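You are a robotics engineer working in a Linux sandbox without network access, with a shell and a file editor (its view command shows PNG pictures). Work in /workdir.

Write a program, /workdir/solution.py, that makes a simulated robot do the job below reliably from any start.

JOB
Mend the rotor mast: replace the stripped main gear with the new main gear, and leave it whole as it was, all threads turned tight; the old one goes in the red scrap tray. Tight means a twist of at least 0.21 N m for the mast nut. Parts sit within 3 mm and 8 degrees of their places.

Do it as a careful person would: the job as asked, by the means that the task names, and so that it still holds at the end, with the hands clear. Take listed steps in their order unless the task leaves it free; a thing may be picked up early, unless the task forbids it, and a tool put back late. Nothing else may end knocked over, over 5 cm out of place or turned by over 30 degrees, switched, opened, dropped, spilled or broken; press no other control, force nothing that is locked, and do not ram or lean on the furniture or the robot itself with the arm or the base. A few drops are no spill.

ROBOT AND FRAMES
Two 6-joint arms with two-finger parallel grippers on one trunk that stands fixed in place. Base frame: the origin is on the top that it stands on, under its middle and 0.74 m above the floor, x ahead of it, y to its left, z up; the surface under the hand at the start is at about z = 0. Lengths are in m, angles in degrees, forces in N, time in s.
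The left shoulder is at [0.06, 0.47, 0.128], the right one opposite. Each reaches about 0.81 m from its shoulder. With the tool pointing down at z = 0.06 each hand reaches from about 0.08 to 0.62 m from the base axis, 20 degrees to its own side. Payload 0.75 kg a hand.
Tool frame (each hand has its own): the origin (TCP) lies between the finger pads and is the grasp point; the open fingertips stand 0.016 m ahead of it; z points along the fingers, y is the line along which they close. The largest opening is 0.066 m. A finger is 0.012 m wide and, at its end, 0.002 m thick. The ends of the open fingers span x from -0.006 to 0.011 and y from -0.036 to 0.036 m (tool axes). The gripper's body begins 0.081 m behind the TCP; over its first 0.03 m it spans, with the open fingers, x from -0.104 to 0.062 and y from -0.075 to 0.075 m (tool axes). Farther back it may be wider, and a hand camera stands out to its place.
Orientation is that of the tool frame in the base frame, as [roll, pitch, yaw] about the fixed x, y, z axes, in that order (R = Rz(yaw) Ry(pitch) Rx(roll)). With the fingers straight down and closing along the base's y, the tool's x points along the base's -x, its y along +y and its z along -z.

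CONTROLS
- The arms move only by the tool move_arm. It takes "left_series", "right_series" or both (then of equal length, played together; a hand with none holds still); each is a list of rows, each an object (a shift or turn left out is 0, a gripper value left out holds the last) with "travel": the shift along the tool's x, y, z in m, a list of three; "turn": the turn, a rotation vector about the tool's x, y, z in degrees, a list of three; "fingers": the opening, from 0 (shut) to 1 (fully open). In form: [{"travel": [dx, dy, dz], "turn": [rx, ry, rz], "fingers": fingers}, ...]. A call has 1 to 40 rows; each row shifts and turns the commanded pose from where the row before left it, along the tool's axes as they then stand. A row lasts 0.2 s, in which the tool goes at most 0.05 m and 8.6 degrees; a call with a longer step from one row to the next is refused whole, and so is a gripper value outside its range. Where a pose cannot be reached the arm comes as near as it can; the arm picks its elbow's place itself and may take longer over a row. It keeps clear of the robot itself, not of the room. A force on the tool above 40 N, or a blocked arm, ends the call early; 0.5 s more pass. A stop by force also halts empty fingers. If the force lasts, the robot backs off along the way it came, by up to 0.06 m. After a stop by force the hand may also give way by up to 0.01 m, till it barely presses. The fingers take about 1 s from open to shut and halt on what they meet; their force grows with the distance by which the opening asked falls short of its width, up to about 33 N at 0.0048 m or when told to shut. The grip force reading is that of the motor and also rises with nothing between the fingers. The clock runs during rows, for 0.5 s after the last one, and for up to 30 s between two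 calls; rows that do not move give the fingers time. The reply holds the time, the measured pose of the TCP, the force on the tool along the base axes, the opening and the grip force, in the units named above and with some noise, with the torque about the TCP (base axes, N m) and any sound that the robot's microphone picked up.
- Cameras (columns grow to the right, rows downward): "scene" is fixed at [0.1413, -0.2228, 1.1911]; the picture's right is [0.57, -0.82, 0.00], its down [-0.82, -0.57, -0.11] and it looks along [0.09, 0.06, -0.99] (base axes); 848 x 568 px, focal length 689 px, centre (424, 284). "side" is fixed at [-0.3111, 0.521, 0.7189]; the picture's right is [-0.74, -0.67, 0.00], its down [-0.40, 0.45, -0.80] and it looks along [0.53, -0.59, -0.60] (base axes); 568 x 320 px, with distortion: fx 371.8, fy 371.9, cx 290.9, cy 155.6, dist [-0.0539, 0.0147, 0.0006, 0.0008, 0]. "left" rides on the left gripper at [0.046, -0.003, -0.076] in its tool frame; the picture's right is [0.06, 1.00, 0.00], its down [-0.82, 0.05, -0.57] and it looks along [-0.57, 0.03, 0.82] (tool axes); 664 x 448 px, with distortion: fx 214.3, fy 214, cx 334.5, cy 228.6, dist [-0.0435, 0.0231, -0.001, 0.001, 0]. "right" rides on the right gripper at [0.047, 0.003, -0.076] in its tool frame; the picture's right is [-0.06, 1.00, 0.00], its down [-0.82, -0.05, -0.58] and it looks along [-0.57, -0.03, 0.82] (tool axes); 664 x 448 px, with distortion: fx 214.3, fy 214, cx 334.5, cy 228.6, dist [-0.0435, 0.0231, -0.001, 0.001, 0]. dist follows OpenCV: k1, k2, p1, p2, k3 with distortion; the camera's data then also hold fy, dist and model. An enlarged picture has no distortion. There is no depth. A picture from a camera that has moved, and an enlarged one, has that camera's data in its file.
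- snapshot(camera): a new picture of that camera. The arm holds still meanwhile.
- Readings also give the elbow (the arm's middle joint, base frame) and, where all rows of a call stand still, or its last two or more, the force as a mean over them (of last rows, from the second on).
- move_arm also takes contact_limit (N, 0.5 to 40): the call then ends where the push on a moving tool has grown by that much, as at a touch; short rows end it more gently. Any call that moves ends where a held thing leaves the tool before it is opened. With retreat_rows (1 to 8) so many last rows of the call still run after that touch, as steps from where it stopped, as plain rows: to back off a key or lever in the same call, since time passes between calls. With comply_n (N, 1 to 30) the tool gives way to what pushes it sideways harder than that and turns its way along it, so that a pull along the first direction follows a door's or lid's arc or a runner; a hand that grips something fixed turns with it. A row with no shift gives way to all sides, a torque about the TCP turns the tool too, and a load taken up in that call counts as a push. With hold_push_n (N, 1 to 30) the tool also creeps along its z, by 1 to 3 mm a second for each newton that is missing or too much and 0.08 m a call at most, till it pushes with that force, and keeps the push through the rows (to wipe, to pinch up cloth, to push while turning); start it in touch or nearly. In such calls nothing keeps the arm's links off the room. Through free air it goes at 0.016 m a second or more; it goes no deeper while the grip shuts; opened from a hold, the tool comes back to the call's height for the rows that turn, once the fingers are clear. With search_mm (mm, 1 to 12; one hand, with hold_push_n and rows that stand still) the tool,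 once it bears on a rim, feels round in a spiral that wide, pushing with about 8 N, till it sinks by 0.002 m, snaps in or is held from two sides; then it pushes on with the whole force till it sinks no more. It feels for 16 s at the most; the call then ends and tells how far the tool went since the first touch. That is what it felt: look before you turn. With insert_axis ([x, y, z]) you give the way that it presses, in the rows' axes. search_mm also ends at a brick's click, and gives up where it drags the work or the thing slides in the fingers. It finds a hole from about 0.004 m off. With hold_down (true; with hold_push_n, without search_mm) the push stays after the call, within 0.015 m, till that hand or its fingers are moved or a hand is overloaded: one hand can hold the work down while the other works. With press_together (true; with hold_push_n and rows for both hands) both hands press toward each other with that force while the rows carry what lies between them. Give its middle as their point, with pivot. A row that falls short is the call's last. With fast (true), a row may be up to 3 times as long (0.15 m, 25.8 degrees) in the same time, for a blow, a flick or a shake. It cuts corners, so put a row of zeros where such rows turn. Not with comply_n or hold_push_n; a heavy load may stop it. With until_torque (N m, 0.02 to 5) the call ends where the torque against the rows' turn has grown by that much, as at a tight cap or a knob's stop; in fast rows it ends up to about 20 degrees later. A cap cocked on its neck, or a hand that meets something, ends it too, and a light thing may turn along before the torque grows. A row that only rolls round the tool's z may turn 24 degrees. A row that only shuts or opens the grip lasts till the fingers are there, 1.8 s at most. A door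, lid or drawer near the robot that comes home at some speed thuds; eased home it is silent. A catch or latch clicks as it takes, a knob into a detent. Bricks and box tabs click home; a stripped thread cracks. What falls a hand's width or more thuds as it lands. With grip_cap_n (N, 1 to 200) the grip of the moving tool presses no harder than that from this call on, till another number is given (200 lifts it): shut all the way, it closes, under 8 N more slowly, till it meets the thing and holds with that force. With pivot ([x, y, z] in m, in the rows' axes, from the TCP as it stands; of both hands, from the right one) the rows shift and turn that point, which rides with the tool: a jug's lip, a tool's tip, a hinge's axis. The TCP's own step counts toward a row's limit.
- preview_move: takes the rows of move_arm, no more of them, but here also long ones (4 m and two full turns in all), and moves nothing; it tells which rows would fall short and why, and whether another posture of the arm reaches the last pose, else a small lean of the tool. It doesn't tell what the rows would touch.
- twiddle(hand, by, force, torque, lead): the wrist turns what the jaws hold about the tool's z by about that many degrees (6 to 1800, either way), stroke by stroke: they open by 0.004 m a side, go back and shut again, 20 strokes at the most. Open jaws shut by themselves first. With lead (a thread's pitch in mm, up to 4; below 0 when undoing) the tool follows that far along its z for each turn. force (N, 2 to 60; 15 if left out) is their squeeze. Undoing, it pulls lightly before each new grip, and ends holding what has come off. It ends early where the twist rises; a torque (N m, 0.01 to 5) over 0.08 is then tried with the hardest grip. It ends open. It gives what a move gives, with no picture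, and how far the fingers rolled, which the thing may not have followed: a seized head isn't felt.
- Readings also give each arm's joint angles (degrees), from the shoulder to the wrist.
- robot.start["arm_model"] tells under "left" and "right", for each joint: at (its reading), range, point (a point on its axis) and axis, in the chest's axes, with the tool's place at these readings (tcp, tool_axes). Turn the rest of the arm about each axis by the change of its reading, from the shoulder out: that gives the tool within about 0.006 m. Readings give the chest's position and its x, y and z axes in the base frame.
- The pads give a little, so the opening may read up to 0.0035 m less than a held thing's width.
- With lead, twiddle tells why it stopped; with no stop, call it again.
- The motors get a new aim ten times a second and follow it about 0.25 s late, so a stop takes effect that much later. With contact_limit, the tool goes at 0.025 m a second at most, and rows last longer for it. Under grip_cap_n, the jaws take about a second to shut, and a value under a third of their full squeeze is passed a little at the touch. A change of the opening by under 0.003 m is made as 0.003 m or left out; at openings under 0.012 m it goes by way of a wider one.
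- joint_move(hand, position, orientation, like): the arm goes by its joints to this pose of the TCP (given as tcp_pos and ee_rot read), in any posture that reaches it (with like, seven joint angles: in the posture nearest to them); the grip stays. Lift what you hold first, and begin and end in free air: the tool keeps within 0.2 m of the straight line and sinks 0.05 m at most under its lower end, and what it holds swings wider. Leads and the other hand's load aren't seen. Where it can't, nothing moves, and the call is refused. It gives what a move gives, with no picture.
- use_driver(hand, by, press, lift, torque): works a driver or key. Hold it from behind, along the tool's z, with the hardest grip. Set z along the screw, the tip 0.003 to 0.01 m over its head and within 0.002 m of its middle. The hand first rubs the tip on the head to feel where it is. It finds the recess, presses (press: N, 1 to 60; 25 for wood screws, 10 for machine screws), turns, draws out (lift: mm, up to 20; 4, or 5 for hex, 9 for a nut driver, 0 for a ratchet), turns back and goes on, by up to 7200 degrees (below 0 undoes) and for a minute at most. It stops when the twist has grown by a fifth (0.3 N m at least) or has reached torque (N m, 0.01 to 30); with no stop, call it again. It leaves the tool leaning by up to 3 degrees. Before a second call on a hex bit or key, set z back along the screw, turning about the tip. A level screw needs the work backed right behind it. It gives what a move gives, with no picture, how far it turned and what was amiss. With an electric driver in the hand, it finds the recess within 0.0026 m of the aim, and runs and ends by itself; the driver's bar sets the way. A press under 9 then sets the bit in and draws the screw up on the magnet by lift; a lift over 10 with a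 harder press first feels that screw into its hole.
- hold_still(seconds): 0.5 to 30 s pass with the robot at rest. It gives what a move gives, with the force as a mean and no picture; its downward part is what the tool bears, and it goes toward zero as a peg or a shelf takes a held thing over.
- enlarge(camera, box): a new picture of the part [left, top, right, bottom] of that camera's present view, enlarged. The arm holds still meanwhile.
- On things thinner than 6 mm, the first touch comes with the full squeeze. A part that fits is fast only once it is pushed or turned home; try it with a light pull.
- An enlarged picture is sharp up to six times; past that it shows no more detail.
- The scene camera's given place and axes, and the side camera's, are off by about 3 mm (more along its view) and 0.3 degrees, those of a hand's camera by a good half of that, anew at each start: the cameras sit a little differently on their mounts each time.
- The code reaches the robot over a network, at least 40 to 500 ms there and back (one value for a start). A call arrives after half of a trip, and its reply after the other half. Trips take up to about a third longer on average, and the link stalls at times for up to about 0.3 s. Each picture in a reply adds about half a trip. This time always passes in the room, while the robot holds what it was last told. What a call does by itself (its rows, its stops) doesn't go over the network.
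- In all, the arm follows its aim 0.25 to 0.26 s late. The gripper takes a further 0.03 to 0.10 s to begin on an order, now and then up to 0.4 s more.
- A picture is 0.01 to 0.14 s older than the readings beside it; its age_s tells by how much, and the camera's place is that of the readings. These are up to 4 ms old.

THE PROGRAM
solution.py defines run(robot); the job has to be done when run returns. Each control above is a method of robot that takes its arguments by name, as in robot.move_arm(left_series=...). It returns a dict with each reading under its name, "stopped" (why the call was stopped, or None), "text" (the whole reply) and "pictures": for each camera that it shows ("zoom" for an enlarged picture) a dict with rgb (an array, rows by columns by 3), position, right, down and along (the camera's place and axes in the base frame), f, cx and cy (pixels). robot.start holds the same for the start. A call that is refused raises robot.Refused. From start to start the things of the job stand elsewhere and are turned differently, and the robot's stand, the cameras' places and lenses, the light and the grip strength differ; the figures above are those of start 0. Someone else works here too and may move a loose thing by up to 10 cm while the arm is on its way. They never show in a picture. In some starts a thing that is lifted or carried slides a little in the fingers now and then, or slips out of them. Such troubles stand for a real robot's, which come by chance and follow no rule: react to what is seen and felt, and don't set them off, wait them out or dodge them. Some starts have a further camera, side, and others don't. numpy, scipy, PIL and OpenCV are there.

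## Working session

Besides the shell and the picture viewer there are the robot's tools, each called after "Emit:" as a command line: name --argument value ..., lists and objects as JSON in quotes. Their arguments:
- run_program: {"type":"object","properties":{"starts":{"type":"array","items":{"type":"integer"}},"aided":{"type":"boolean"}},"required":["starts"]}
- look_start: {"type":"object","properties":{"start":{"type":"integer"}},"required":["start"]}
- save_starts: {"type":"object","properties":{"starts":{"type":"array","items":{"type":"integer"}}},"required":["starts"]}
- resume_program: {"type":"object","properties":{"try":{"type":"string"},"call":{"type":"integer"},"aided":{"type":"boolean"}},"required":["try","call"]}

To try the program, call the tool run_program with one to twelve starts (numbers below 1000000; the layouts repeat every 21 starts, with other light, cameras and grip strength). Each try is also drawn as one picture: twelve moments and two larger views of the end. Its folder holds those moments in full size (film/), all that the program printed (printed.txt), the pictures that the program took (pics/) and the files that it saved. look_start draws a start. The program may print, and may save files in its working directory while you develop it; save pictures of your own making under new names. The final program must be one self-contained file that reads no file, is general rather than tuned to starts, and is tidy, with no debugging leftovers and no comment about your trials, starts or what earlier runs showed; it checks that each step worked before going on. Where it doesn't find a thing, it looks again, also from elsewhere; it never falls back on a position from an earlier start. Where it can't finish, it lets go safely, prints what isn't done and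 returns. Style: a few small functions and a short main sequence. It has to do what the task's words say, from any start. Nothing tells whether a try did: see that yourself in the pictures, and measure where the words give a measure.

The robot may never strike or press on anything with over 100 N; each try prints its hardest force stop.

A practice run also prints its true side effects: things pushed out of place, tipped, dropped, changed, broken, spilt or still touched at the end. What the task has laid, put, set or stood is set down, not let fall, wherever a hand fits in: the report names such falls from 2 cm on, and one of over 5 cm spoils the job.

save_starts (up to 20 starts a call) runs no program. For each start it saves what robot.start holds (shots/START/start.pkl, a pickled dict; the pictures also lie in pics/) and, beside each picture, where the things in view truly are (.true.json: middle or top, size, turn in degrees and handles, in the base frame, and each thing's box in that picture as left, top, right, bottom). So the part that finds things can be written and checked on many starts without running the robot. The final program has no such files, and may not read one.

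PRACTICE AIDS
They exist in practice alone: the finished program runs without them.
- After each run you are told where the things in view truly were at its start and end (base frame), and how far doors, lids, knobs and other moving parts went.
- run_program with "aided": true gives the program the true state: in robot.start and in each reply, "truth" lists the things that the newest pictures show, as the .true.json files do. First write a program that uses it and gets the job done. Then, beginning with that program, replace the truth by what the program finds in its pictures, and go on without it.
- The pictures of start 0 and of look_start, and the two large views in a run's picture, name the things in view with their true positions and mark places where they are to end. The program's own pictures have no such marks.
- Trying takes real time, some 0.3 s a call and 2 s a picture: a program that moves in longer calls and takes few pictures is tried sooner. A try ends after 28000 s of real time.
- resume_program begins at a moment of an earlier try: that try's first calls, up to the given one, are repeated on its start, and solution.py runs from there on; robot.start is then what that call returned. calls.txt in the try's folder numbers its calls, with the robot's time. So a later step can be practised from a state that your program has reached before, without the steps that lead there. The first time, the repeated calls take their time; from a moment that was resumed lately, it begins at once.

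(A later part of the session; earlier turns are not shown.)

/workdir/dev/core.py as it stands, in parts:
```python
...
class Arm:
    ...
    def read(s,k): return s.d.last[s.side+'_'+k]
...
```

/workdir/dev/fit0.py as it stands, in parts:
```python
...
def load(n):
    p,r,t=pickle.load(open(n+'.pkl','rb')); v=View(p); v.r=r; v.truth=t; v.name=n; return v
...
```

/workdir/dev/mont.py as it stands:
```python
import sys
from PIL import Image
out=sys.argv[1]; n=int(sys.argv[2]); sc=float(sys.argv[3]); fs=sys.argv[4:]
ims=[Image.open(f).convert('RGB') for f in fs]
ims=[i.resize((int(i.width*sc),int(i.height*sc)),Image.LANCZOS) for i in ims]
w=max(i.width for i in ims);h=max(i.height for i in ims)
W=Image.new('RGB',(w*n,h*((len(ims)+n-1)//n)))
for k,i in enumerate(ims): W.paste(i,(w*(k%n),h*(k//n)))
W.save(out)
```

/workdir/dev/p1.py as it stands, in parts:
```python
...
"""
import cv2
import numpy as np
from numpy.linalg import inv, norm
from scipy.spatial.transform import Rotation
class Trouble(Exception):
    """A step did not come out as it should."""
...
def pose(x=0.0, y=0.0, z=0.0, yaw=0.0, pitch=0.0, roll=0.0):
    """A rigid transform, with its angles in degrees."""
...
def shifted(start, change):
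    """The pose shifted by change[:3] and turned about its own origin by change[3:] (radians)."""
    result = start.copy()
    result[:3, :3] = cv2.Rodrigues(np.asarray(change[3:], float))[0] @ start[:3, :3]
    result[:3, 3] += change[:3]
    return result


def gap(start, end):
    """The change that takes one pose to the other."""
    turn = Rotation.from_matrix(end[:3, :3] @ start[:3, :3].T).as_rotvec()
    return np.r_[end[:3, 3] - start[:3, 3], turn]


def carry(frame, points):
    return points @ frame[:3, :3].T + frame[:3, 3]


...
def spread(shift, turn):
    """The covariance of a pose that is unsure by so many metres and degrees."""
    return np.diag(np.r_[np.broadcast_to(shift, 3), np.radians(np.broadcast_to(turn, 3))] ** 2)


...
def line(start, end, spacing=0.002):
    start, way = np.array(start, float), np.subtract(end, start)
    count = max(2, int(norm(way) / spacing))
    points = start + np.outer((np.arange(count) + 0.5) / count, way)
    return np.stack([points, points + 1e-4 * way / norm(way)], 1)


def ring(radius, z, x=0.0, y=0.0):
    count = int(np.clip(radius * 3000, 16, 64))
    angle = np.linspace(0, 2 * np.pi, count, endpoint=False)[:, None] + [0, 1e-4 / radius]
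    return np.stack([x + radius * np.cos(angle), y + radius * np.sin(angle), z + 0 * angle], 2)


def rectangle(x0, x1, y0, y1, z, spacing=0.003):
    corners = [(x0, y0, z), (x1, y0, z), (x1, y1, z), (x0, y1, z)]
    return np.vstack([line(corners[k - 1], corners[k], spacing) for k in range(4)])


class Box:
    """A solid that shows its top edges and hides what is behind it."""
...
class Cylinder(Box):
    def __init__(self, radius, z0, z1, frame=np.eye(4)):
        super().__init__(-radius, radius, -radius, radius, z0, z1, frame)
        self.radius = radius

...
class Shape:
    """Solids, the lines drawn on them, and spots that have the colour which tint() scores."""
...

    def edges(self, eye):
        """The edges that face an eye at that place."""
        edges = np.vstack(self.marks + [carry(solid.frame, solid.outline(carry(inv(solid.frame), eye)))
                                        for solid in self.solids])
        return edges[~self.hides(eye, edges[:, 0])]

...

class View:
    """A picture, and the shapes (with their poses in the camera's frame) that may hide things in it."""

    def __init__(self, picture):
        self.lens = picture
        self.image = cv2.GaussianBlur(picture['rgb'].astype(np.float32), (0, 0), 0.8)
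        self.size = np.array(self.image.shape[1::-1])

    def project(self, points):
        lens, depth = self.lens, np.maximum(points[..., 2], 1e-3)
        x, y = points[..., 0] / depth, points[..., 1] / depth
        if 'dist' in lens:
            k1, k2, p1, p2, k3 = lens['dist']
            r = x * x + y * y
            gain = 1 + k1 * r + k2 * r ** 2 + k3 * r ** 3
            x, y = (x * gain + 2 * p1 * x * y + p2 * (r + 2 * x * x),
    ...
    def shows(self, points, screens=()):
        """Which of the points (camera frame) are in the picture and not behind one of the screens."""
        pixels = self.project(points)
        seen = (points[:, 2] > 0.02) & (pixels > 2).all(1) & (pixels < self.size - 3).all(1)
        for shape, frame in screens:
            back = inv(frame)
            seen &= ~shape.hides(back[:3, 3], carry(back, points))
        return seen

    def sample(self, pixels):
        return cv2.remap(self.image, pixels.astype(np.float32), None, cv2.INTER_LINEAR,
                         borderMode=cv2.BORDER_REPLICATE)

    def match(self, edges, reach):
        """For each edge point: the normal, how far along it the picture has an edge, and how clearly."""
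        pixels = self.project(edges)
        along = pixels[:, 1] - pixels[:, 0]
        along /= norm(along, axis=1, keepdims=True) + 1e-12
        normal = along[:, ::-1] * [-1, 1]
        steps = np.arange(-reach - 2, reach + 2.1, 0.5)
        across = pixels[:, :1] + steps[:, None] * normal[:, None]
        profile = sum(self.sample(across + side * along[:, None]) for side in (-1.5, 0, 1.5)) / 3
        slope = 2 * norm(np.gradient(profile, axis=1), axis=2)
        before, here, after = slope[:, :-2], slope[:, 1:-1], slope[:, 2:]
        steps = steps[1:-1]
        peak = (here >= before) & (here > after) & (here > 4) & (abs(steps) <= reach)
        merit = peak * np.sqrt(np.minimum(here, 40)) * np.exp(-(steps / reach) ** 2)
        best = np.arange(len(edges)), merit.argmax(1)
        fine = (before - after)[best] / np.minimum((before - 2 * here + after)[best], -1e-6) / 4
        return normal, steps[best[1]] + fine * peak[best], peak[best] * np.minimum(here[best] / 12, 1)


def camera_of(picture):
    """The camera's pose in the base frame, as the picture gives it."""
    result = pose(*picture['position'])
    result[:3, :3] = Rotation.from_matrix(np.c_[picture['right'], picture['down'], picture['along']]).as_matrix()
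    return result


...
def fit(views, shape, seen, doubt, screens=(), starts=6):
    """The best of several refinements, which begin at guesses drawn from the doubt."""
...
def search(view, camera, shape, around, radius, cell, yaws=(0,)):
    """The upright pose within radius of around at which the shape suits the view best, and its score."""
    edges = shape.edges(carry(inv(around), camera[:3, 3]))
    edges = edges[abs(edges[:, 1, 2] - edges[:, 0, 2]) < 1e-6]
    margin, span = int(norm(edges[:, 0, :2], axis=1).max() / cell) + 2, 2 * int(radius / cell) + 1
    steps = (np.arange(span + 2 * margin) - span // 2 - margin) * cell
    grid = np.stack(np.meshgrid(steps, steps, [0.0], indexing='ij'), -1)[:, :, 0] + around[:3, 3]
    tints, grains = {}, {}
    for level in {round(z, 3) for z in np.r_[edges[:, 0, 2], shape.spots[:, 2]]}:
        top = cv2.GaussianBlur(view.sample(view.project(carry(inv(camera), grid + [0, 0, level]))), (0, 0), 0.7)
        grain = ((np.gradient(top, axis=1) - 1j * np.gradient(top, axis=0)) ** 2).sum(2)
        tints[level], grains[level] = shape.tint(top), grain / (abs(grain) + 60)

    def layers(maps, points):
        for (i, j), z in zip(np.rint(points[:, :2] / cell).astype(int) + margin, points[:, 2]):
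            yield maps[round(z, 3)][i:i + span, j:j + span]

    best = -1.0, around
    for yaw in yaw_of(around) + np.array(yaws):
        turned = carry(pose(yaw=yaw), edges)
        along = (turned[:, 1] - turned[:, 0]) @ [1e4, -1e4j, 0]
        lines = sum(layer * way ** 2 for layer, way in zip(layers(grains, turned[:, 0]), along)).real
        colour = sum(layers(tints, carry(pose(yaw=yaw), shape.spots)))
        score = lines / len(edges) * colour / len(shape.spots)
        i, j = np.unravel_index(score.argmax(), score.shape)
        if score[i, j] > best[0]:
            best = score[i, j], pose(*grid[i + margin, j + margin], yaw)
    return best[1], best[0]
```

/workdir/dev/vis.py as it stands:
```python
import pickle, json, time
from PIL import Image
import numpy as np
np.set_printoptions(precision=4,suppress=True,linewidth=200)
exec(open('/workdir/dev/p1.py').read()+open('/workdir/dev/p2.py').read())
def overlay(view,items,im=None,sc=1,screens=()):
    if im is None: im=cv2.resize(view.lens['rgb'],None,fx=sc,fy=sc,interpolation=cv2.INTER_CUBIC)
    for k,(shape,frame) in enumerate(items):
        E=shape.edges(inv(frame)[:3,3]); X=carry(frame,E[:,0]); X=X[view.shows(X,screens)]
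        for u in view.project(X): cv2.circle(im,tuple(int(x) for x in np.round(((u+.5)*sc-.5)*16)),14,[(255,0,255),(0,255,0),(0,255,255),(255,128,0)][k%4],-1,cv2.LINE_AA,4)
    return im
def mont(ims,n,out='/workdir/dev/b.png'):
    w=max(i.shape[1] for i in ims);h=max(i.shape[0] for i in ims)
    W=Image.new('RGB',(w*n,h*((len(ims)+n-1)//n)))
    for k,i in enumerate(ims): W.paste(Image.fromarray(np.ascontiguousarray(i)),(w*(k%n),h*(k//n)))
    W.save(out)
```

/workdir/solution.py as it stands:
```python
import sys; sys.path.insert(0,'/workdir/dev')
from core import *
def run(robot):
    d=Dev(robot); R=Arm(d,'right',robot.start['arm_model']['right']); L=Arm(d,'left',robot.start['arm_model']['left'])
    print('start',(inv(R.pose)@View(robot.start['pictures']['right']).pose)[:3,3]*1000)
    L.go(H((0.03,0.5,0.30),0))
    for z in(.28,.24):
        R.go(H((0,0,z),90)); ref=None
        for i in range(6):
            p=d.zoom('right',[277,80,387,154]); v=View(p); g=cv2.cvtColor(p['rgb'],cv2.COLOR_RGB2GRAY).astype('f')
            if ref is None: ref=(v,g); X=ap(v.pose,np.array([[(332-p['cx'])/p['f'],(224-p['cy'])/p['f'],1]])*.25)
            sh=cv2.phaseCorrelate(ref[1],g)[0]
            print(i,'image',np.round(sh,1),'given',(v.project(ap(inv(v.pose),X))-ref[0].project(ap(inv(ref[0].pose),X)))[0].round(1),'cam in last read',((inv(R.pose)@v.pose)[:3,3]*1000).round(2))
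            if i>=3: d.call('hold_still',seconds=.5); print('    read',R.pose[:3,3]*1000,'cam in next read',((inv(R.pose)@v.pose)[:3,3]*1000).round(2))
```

```bash
cd /workdir; python dev/mont.py dev/a.png 3 0.8 runs/011_start1/n2.png runs/011_start1/r6.png runs/011_start1/s6.png runs/011_start1/b6.png runs/012_start1/g4.png runs/012_start1/g6.png runs/012_start1/e1.png runs/012_start1/e2.png runs/012_start1/e3.png; cat runs/012_start1/solution.py; cat runs/011_start1/solution.py
```

```text
import sys; sys.path.insert(0,'/workdir/dev')
from core import *
def run(robot):
    d,R,L=resume(robot); R.restore('011_start1/R'); L.restore('010_start1/L')
    try:
        p=L.view('obs')
        obs=lambda n,z=.17,w=112:L.zoom(p,ap(L.S,np.array([0,0,z])),w,n)
        G=lambda x,y,z,h=62,t=32:H((x,y,z),h,t)@T((-.0035,0,-.010))
        W=world(.074)
        R.go(G(0,0,.21),fingers=.8); R.look(W,'g1',((0,0,.06),200))
        R.go(G(0,0,.13)); R.look(W,'g2',((0,0,.06),200)); obs('o1',.16,250)
        R.go(G(0,0,.09),0.0015); R.look(W,'g3',((0,0,.06),200)); obs('o2',.14,250)
        R.go(G(0,0,.067),0.001); obs('o3',.14,250); R.view('g4'); q=d.snap('side'); d.zoom('side',[200,100,380,200],'side')
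        R.grip(0,grip_cap_n=25); R.view('g5')
        for z in(.09,.14,.225):
            R.go(G(0,0,z),step=.006); truth(d,['stripped main gear','mast stand']); obs(f'o{int(z*1000)}',z,250)
        R.view('g6'); R.state('R')
        R.go(G(.015,-.25,.225,45)); R.go(G(.015,-.25,.07,45)); R.view('g7'); truth(d,['stripped main gear'])
        R.go(G(.015,-.25,.03,45),step=.004); truth(d,['stripped main gear']); R.grip(.8); R.go(G(.015,-.25,.2,45)); truth(d,['stripped main gear'])
        R.go(G(0,-.03,.22,62)); R.look(world(0),'e1',((0,0,.06),200))
        R.go(H((0,-.02,.22),90)); R.look(world(0),'e2',((0,0,.06),150))
        R.go(G(-.03,-.06,.10,62)); R.look(world(0),'e3',((0,0,.06),200))
        R.state('R2')
    finally: d.save()
import sys; sys.path.insert(0,'/workdir/dev')
from core import *
def run(robot):
    d,R,L=resume(robot); R.restore('010_start1/R'); L.restore('010_start1/L'); R.slack*=0
    try:
        p=L.view('obs')
        obs=lambda n,z=.17,w=112:L.zoom(p,ap(L.S,np.array([0,0,z])),w,n)
        hd=lambda X:np.degrees(np.arctan2(-X[1,0],-X[0,0]))
        R.go(H((0,0,0.23),hd(R.true)),step=0.008); obs('n1'); truth(d,['mast nut','rotor head','mast stand'])
        R.roll(-R.q[6])
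        R.go(H((0,0,0.25),90)); v=R.look(world(.167),'n2',((0,0,.17),112)); R.zoom(v,R.pose[:3,3],200,'n3')
        R.go(H((0.12,-0.15,0.25),90)); R.go(H((0.12,-0.15,0.07),90)); R.look(world(.167),'n4')
        R.go(H((0.12,-0.15,0.036),90),0.001); R.go(H((0.12,-0.15,0.027),90),step=0.003); truth(d,['mast nut']); R.grip(0.8); 
        R.go(H((0.12,-0.15,0.08),90)); truth(d,['mast nut']); v=R.view('n5'); R.zoom(v,ap(R.S,np.array([.12,-.15,.02])),112,'n6')
        R.go(H((0.12,-0.15,0.24),90))
        for name,top,zg,zb,park,w in(('rotor head',.167,.159,.138,(.12,-.02),.8),('swashplate',.138,.140,.102,(.04,-.12),.6),('bearing block',.102,.102,.074,(-.04,-.12),.8)):
            t=name[0]
            R.go(H((0,0,0.24),90),fingers=w); R.look(world(top),t+'1',((0,0,top),150))
            R.go(H((0,0,zg+.02),90),0.002); R.look(world(top),t+'2',((0,0,top),150))
            R.go(H((0,0,zg),90),0.001); R.grip(0,grip_cap_n=20); obs(t+'3',zg,160); v=R.view(t+'4')
            up=.19+zg-zb
            R.go(H((0,0,up),90),step=0.006); truth(d,[name,'mast stand']); obs(t+'5',.18,160); v=R.view(t+'6'); R.zoom(v,R.pose[:3,3],250,t+'7')
            h=90 if t=='r' else 0
            R.go(H((*park,up),h)); R.go(H((*park,zg-zb+.04),h)); R.go(H((*park,zg-zb+.017),h),0.001); R.go(H((*park,zg-zb+.008),h),step=0.003); truth(d,[name]); R.grip(w)
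            R.go(H((*park,.10),h)); truth(d,[name]); v=R.view(t+'8'); R.zoom(v,ap(R.S,np.array([*park,.03])),150,t+'9')
            R.go(H((*park,.24),h))
        R.state('R')
    finally: d.save()
```

View /workdir/dev/a.png

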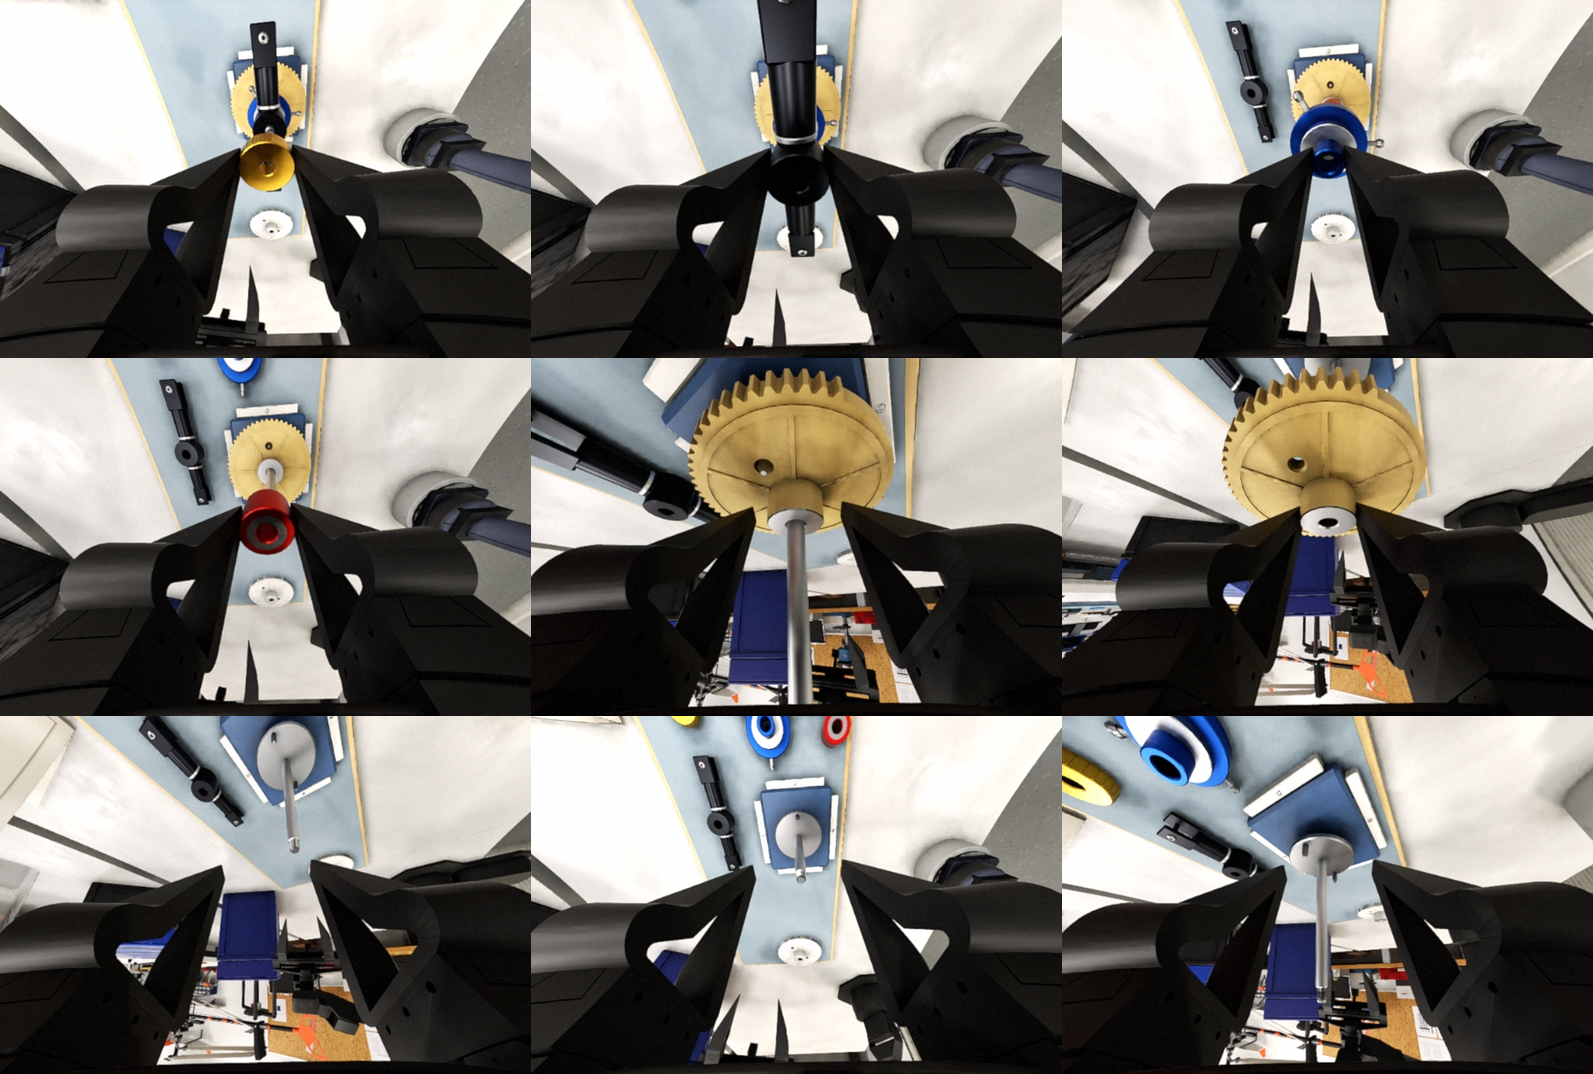

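```bash
cd /workdir/dev; python - <<'EOF'
s=open('p1.py').read()
s=s.replace('''import cv2
import numpy as np
''','''from copy import copy

import cv2
import numpy as np
''')
s=s.replace('''        super().__init__(-radius, radius, -radius, radius, z0, z1, frame)
''','''        super().__init__(-radius, radius, -radius, radius, z0 + 5e-4, z1 - 5e-4, frame)  # less the chamfers
''')
s=s.replace('''    def edges(self, eye):
        """The edges that face''','''    def __add__(self, other):
        return Shape(self.solids + other.solids, self.marks + other.marks)

    def at(self, frame):
        solids = [copy(solid) for solid in self.solids]
        for solid in solids:
            solid.frame = frame @ solid.frame
        return Shape(solids, [carry(frame, mark) for mark in self.marks])

    def edges(self, eye):
        """The edges that face''')
s=s.replace('''    """A picture, and the shapes (with their poses in the camera's frame) that may hide things in it."""

    def __init__(self, picture):
        self.lens = picture
        self.image = cv2.GaussianBlur(picture['rgb'].astype(np.float32), (0, 0), 0.8)
        self.size = np.array(self.image.shape[1::-1])
''','''    """A picture, less what lies within the given outlines (points in the camera's frame)."""

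    def __init__(self, picture, outlines=()):
        self.lens = picture
        self.image = cv2.GaussianBlur(picture['rgb'].astype(np.float32), (0, 0), 0.8)
        self.clear = np.pad(np.ones_like(self.image[3:-3, 3:-3, 0]), 3)
        for outline in outlines:
            cv2.fillPoly(self.clear, [np.rint(self.project(outline)).astype(np.int32)], 0)
''')
s=s.replace('''        pixels = self.project(points)
        seen = (points[:, 2] > 0.02) & (pixels > 2).all(1) & (pixels < self.size - 3).all(1)
''','''        seen = (points[:, 2] > 0.02) & (sample(self.clear, self.project(points[None]))[0] > 0.9)
''')
s=s.replace('''    def sample(self, pixels):
        return cv2.remap(self.image, pixels.astype(np.float32), None, cv2.INTER_LINEAR,
                         borderMode=cv2.BORDER_REPLICATE)

''','')
s=s.replace('''class View:''','''def sample(image, pixels):
    pixels = np.clip(pixels, -9, 9999).astype(np.float32)
    return cv2.remap(image, pixels, None, cv2.INTER_LINEAR, borderMode=cv2.BORDER_REPLICATE)


class View:''')
s=s.replace("self.sample(across","sample(self.image, across")
s=s.replace('''        top = cv2.GaussianBlur(view.sample(view.project(carry(inv(camera), grid + [0, 0, level]))), (0, 0), 0.7)
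        grain = ((np.gradient(top, axis=1) - 1j * np.gradient(top, axis=0)) ** 2).sum(2)
        tints[level], grains[level] = shape.tint(top), grain / (abs(grain) + 60)
''','''        pixels = view.project(carry(inv(camera), grid + [0, 0, level]))
        top, clear = cv2.GaussianBlur(sample(view.image, pixels), (0, 0), 0.7), sample(view.clear, pixels)
        grain = ((np.gradient(top, axis=1) - 1j * np.gradient(top, axis=0)) ** 2).sum(2)
        tints[level], grains[level] = clear * shape.tint(top), clear * grain / (abs(grain) + 60)
''')
open('p1.py','w').write(s)
EOF
cat > p2.py <<'EOF'


# ---------------------------------------------------------------- what the things look like

def hue(weights, least, width=0.08):
    """Scores pixels from 0 to 1 by how far a mix of their colour shares exceeds least."""
    return lambda rgb: np.clip((rgb @ weights / (rgb.max(-1) + 10) - least) / width, 0, 1)


def dark(rgb):
    return np.clip((90 - rgb.max(-1)) / 30, 0, 1)


def pale(rgb):
    return np.clip((rgb.min(-1) / (rgb.max(-1) + 10) - 0.65) / 0.1, 0, 1)


def gear_shape(tint):
    holes = [ring(0.0045, 0.010, y=y) for y in (-0.028, 0.028)]
    ribs = [carry(pose(yaw=yaw), line((0.02, 0, 0.0105), (0.046, 0, 0.0105), 0.004)) for yaw in range(0, 360, 60)]
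    return Shape([Cylinder(0.0542, 0, 0.010), Cylinder(0.016, 0.010, 0.028)],
                 holes + ribs + [ring(0.048, 0.0105), ring(0.0062, 0.028)], tint, ring(0.04, 0.010)[::4, 0])


def head_shape():
    solids = [Cylinder(0.016, 0, 0.029)]
    for yaw in (0, 180):
        solids += [Cylinder(0.010, 0.0205, 0.0505, pose(z=0.0145, yaw=yaw, roll=90)),
                   Box(-0.0094, 0.0094, 0.050, 0.0764, 0.004, 0.0228, pose(yaw=yaw))]
    return Shape(solids, [], dark, line((0, -0.06, 0.023), (0, 0.06, 0.023), 0.008)[:, 0])


def swashplate_shape():
    links = [Cylinder(0.0018, 0.0257, 0.0335, pose(z=0.006, yaw=yaw, pitch=90)) for yaw in (-60, 60, 180)]
    return Shape([Cylinder(0.0258, 0, 0.012), Cylinder(0.018, 0.012, 0.020), Cylinder(0.0095, 0.020, 0.036)] + links,
                 [], hue([-1, 0, 1], 0.4), ring(0.022, 0.012)[::4, 0])


def board_shape():
    cleats = [Box(0.0512, 0.0605, -0.048, 0.048, 0.010, 0.019, pose(yaw=yaw)) for yaw in (0, 180)]
    cleats += [Box(-0.04, 0.04, 0.0612, 0.0705, 0.010, 0.019, pose(yaw=yaw)) for yaw in (0, 180)]
    spots = np.vstack([line((0.13, -0.33, 0.010), (0.13, 0.33, 0.010), 0.04),
                       line((-0.03, 0.10, 0.010), (-0.03, 0.33, 0.010), 0.04)])[:, 0]
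    return Shape(cleats, [rectangle(-0.069, 0.179, -0.354, 0.354, 0.0102, 0.006)], hue([-1, 0, 1], 0.0), spots)


def stand_shape():
    pins = [Cylinder(0.0029, 0.036, 0.046, pose(y=y)) for y in (-0.028, 0.028)]
    return Shape([Cylinder(0.0328, 0.0325, 0.0365), Cylinder(0.005, 0.036, 0.155), Cylinder(0.004, 0.155, 0.165)]
                 + pins).at(pose(z=0.010))


def fingers_shape(width):
    marks = []
    for side in (-1, 1):
        y = side * width / 2
        marks += [line((-0.0013, y, 0.016), (0.0083, y, 0.016), 0.0012),
                  line((-0.0013, y, 0.016), (-0.0073, y, -0.019)),
                  line((0.0083, y + side * 0.0027, 0.016), (0.0154, y + side * 0.0117, -0.014))]
    return Shape([], marks)


def finger_outlines(width):
    """What each finger hides from the hand's camera, in the tool's frame."""
    outline = np.array([(-0.002, -0.0005, 0.017), (0.0095, -0.0005, 0.017), (0.0095, 0.004, 0.017),
                        (0.017, 0.013, -0.014), (0.021, 0.046, -0.03), (0.024, 0.07, -0.05),
                        (-0.02, 0.07, -0.07), (-0.017, -0.0005, -0.07)]) + [0, width / 2, 0]
    return outline, outline * [1, -1, 1]


RED = hue([1, -1, 0], 0.4)
BOARD = board_shape()
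STAND = stand_shape()
TRAY = Shape([], [rectangle(-0.075, 0.075, -0.075, 0.075, 0.025, 0.005)], RED,
             rectangle(-0.05, 0.05, -0.05, 0.05, 0.004, 0.025)[:, 0])
NUT = Shape([Cylinder(0.016, 0, 0.014)], [ring(0.0044, 0.014)], hue([0.5, 0.5, -1], 0.4), ring(0.011, 0.014)[::3, 0])
HEAD = head_shape()
SWASHPLATE = swashplate_shape()
BLOCK = Shape([Cylinder(0.0148, 0, 0.028)], [ring(0.0105, 0.028), ring(0.0062, 0.028)], RED,
              ring(0.0127, 0.028)[::3, 0])
OLD_GEAR = gear_shape(hue([0.5, 0.5, -1], 0.15))
NEW_GEAR = gear_shape(pale)
EOF
cat > p3.py <<'EOF'


# ---------------------------------------------------------------- the arms

JOINTS = [0, 1, 3, 4, 5, 6]


def tool_pose(x, y, z, heading, tilt=0.0):
    """The fingers point down and lean by tilt toward heading, where the camera looks too."""
    return pose(x, y, z, heading, 180 - tilt)


class Arm:
    """Moves a tool to true poses in the board's frame, through the play and the false readings of the joints."""

    def __init__(self, robot, side):
        self.robot, self.side, self.model = robot, side, robot.start['arm_model'][side]
        self.note(robot.start)
        self.command = self.felt
        self.board = pose()
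        self.play = np.radians([0.22, 1.05, 0.55, 0.25, 0.25, 0.25])
        self.faults = np.zeros(9)  # by how much the six joint readings and the board's place are off
        self.doubt = np.diag(np.r_[np.radians([1.0, 1.0, 1.5, 2.0, 2.0, 2.5]), 0.005, 0.005, 0.004] ** 2)

    def note(self, reply):
        self.felt = pose(*reply[self.side + '_tcp_pos'], *reply[self.side + '_ee_rot'][::-1])
        self.angles = np.radians(reply[self.side + '_joint angles'])[JOINTS]
        self.width, self.twist = reply[self.side + '_width'], -reply[self.side + '_moment'][2]
        self.chest = pose(*reply['chest position'])

    def kinematics(self, angles):
        """The tool's pose at these joint angles, and how each of the nine faults moves it there."""
        frame, lines = self.chest, []
        for joint, angle in zip(JOINTS, angles):
            axis, point = np.array(self.model['axis'][joint]), np.array(self.model['point'][joint])
            lines.append((frame[:3, :3] @ axis, carry(frame, point)))
            turn = axis * (angle - np.radians(self.model['at'][joint]))
            frame = frame @ shifted(pose(*point), np.r_[0, 0, 0, turn]) @ pose(*-point)
        tool = pose(*self.model['tcp'])
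        tool[:3, :3] = np.transpose(self.model['tool_axes'])
        tool = frame @ tool
        effects = [np.r_[np.cross(axis, tool[:3, 3] - point), axis] for axis, point in lines]
        return tool, np.c_[np.transpose(effects), np.eye(6, 3)]

    def posture(self, felt, angles):
        """The joint angles near the given ones that read as this pose, and the effects of the faults there."""
        for _ in range(4):
            tool, effects = self.kinematics(angles)
            angles = angles + np.linalg.lstsq(effects[:, :6], gap(tool, felt), rcond=1e-3)[0]
        return angles, effects

    def tool(self, change=0.0):
        """Where the tool truly is."""
        return inv(self.board) @ shifted(self.felt, self.posture(self.felt, self.angles)[1] @ self.faults + change)

    def send(self, rows, **options):
        """Play the rows; tells whether they ran to their end."""
        for first in range(0, len(rows), 40):
            reply = self.robot.move_arm(**{self.side + '_series': rows[first:first + 40]}, **options)
            self.note(reply)
            if reply['stopped']:
                self.command = self.felt
                return False
        return True

    def follow(self, aims, **options):
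        rows = []
        for aim in aims:
            start, change = self.command, gap(self.command, aim)
            count = int(max(norm(change[:3]) / 0.048, np.degrees(norm(change[3:])) / 8.4)) + 1
            for share in np.arange(1, count + 1) / count:
                before, self.command = self.command, shifted(start, share * change)
                step = gap(pose(), inv(before) @ self.command)
                rows.append({'travel': step[:3].tolist(), 'turn': np.degrees(step[3:]).tolist()})
        return self.send(rows, **options)

    def glide(self, goal, pace=0.03, free=True, **options):
        """One straight move, in which each joint is led by its play. A free move teaches how the arm follows."""
        start = self.tool()
        change = gap(start, goal)
        count = int(max(norm(change[:3]) / pace, np.degrees(norm(change[3:])) / 6)) + 1
        angles, effects = self.posture(self.felt, self.angles)
        aims, ways = [], np.zeros(6)
        for share in np.arange(1, count + 1) / count:
            before = angles
            for _ in range(2):
                felt = shifted(self.board @ shifted(start, share * change), -effects @ self.faults)
                angles, effects = self.posture(felt, angles)
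            ways += (np.sign(angles - before) - ways) * np.minimum(abs(angles - before) / np.radians(0.1), 1)
            aims.append(shifted(felt, effects[:, :6] @ (ways * self.play)))
        if not self.follow(aims + [aims[-1], aims[-1], felt] * free, **options):
            return False
        if free:
            excess = np.linalg.lstsq(effects[:, :6], gap(felt, self.felt), rcond=1e-3)[0]
            self.command = shifted(self.command, effects[:, :6] @ (excess - np.clip(excess, -0.01, 0.01) / 2))
            self.play = np.clip(self.play - 0.1 * np.clip(excess, -0.01, 0.01) * ways, 0.001, 0.03)
        return True

    def move(self, goal, within=0.006, pace=0.03):
        """Go through free air, till the tool is within that distance sideways and twice that in height."""
        for _ in range(5):
            if not self.glide(goal, pace):
                raise Trouble(f'the {self.side} arm was stopped on its way')
            miss = gap(goal, self.tool())
            if max(norm(miss[:2]), abs(miss[2]) / 2, norm(miss[3:]) * 0.06) < within:
                return
        if norm(miss[:3]) > within + 0.005:
            raise Trouble(f'the {self.side} arm does not reach its goal')

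    def ease(self):
        """Stop pressing on anything."""
        self.follow([self.felt])

    def roll(self, angle, step=23.0, **options):
        count = int(abs(angle) / step) + 1
        self.command = self.command @ pose(yaw=angle)
        return self.send([{'turn': [0, 0, angle / count]}] * count, **options)

    def fingers(self, width, force=200):
        self.send([{'fingers': min(width / 0.066, 1.0)}], grip_cap_n=force)


class Hand(Arm):
    """An arm with its camera, and the part that it holds."""

    def __init__(self, robot, side):
        super().__init__(robot, side)
        self.mount = self.eye = None  # the camera in the tool's frame: as the pictures give it, and as it truly sits
        self.part = self.hold = None  # the held part, and its pose in the tool's frame

    def view(self, picture):
        return View(picture, [carry(inv(self.eye), outline) for outline in finger_outlines(self.width)])

    def snapshot(self):
        picture = self.robot.snapshot(camera=self.side)['pictures'][self.side]
        self.felt = camera_of(picture) @ inv(self.mount)
        return self.view(picture)

    def enlarge(self, view, point, radius):
        """An enlarged view of a ball about a point in the camera's frame."""
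        size = np.array(view.clear.shape[::-1])
        half = size * np.clip(view.lens['f'] * radius / norm(point) / size[1], 1 / 12, 1 / 3)
        middle = np.clip(view.project(point), half, size - half)
        box = [int(value) for value in np.r_[middle - half, middle + half]]
        return self.view(self.robot.enlarge(camera=self.side, box=box)['pictures']['zoom'])

    def calibrate(self):
        """Learn from the sight of the fingers where the camera sits."""
        self.fingers(0.045)
        self.note(self.robot.hold_still(seconds=1.0))
        picture = self.robot.snapshot(camera=self.side)['pictures'][self.side]
        self.mount = self.eye = inv(self.felt) @ camera_of(picture)
        close = self.enlarge(View(picture), inv(self.mount)[:3, 3], 0.04)
        change, _, support = fit([View(close.lens), View(picture)], fingers_shape(self.width),
                                 lambda change: inv(shifted(self.mount, change)), spread(0.002, 0.05), starts=10)
        if support > 0.5:
            self.eye = shifted(self.mount, change)

    def screens(self):
        return [(self.part.shape, inv(self.eye) @ self.hold)] if self.part else []

    def locate(self, views, landmarks):
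        """Correct the idea of where the tool is by the sight of known things; tells whether they were seen."""
        effects = self.posture(self.felt, self.angles)[1]
        tool = self.board @ self.tool()
        doubt = self.doubt + np.diag(np.r_[np.radians([0.07] * 3 + [0.15] * 3), [0.0003] * 3] ** 2)
        before = effects @ doubt @ effects.T
        starts = int(np.clip(np.degrees(np.trace(before[3:, 3:]) ** 0.5) * 10, 3, 40))
        change, after, support = fit(views, landmarks, lambda change: inv(shifted(tool, change) @ self.eye) @ self.board,
                                     before, self.screens(), starts)
        if support > 0.35:
            gain = doubt @ effects.T @ inv(before)
            self.faults, self.doubt = self.faults + gain @ change, doubt - gain @ (before - after) @ gain.T
        return support > 0.35
EOF
cat > k4.py <<'EOF'
from vis import *
exec(open('p3.py').read())
import types
st=pickle.load(open('../shots/1/start.pkl','rb'))
rb=types.SimpleNamespace(start=st)
for side,cases in(('right',[(.27,-.08,.077,62,32),(.27,-.08,.23,62,32),(.285,-.33,.045,45,32),(.285,-.33,.045,62,32),(.285,-.33,.045,75,32),(.285,-.33,.045,90,32),(.27,-.08,.30,90,0),(.27,-.03,.30,90,0),(.405,-.05,.25,90,0),(.405,-.0,.25,90,0),(.3,-.45,.3,0,0)]),('left',[(.27,-.08,.077,-69,30),(.27,-.08,.23,-69,30),(.27,-.08,.23,-90,30),(.27,-.08,.23,-50,30),(.27,-.08,.28,-69,0),(.33,.12,.04,-69,30),(.33,.12,.04,-60,30),(.35,.1,.04,-60,30),(.27,.2,.3,-90,0),(.3,.45,.3,0,0)])):
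  a=Arm(rb,side)
  for c in cases:
    q=a.angles; g=gap(a.felt,tool_pose(*c))
    for s in np.linspace(0,1,15): q,E=a.posture(shifted(a.felt,s*g),q)
    print(side,c,np.degrees(q).round(),norm(gap(a.kinematics(q)[0],tool_pose(*c))).round(4))
t=time.time(); [a.posture(a.felt,a.angles) for _ in range(100)]; print((time.time()-t)*10,'ms')
EOF
python k4.py; grep -n "Mz\|moment" ../runs/007_start1/printed.txt ../runs/008_start1/printed.txt ../runs/009_start1/printed.txt | cut -c1-220 | head -30
```

```text
right (0.27, -0.08, 0.077, 62, 32) [ 62.   6. 119.   0.  23.  -1.] 0.0
right (0.27, -0.08, 0.23, 62, 32) [ 62.  -4. 100.   0.  52.  -0.] 0.0
right (0.285, -0.33, 0.045, 45, 32) [ 24. -20. 156.  40.  18. -57.] 0.0
right (0.285, -0.33, 0.045, 62, 32) [ 15. -16. 153.  51.  30. -89.] 0.0
right (0.285, -0.33, 0.045, 75, 32) [  11.  -12.  149.   49.   39. -102.] 0.0
right (0.285, -0.33, 0.045, 90, 32) [   9.   -7.  144.   45.   48. -114.] 0.0
right (0.27, -0.08, 0.3, 90, 0) [ 62.  22.  46.  -0. 113. -28.] 0.0
right (0.27, -0.03, 0.3, 90, 0) [ 65.  78. -62.  -0. 164. -26.] 0.1258
right (0.405, -0.05, 0.25, 90, 0) [ 51.  48.  11.  -0. 121. -39.] 0.0254
right (0.405, -0.0, 0.25, 90, 0) [ 54.  50.  11.  -0. 118. -36.] 0.0592
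right (0.3, -0.45, 0.3, 0, 0) [  5. -21.  97.   0. 104.   5.] 0.0
left (0.27, -0.08, 0.077, -69, 30) [69. 31. 79. -0. 40.  0.] 0.0
left (0.27, -0.08, 0.23, -69, 30) [69. 27. 56. -0. 67.  0.] 0.0
left (0.27, -0.08, 0.23, -90, 30) [ 65.  30.  52.  13.  71. -26.] 0.0
left (0.27, -0.08, 0.23, -50, 30) [ 73.  29.  53. -12.  70.  24.] 0.0
left (0.27, -0.08, 0.28, -69, 0) [   69.  -966.  2223.     0. -1076.    -0.] 0.8853
left (0.33, 0.12, 0.04, -69, 30) [ 48.  12. 119.  27.  23. -44.] 0.0
left (0.33, 0.12, 0.04, -60, 30) [ 50.  11. 120.  15.  20. -22.] 0.0
left (0.35, 0.1, 0.04, -60, 30) [ 50.  16. 113.  14.  22. -22.] 0.0
left (0.27, 0.2, 0.3, -90, 0) [ 52.  -2.  78.  -0. 104. -38.] 0.0
left (0.3, 0.45, 0.3, 0, 0) [  5. -21.  97.   0. 104.   5.] 0.0
3.4618163108825684 ms
```

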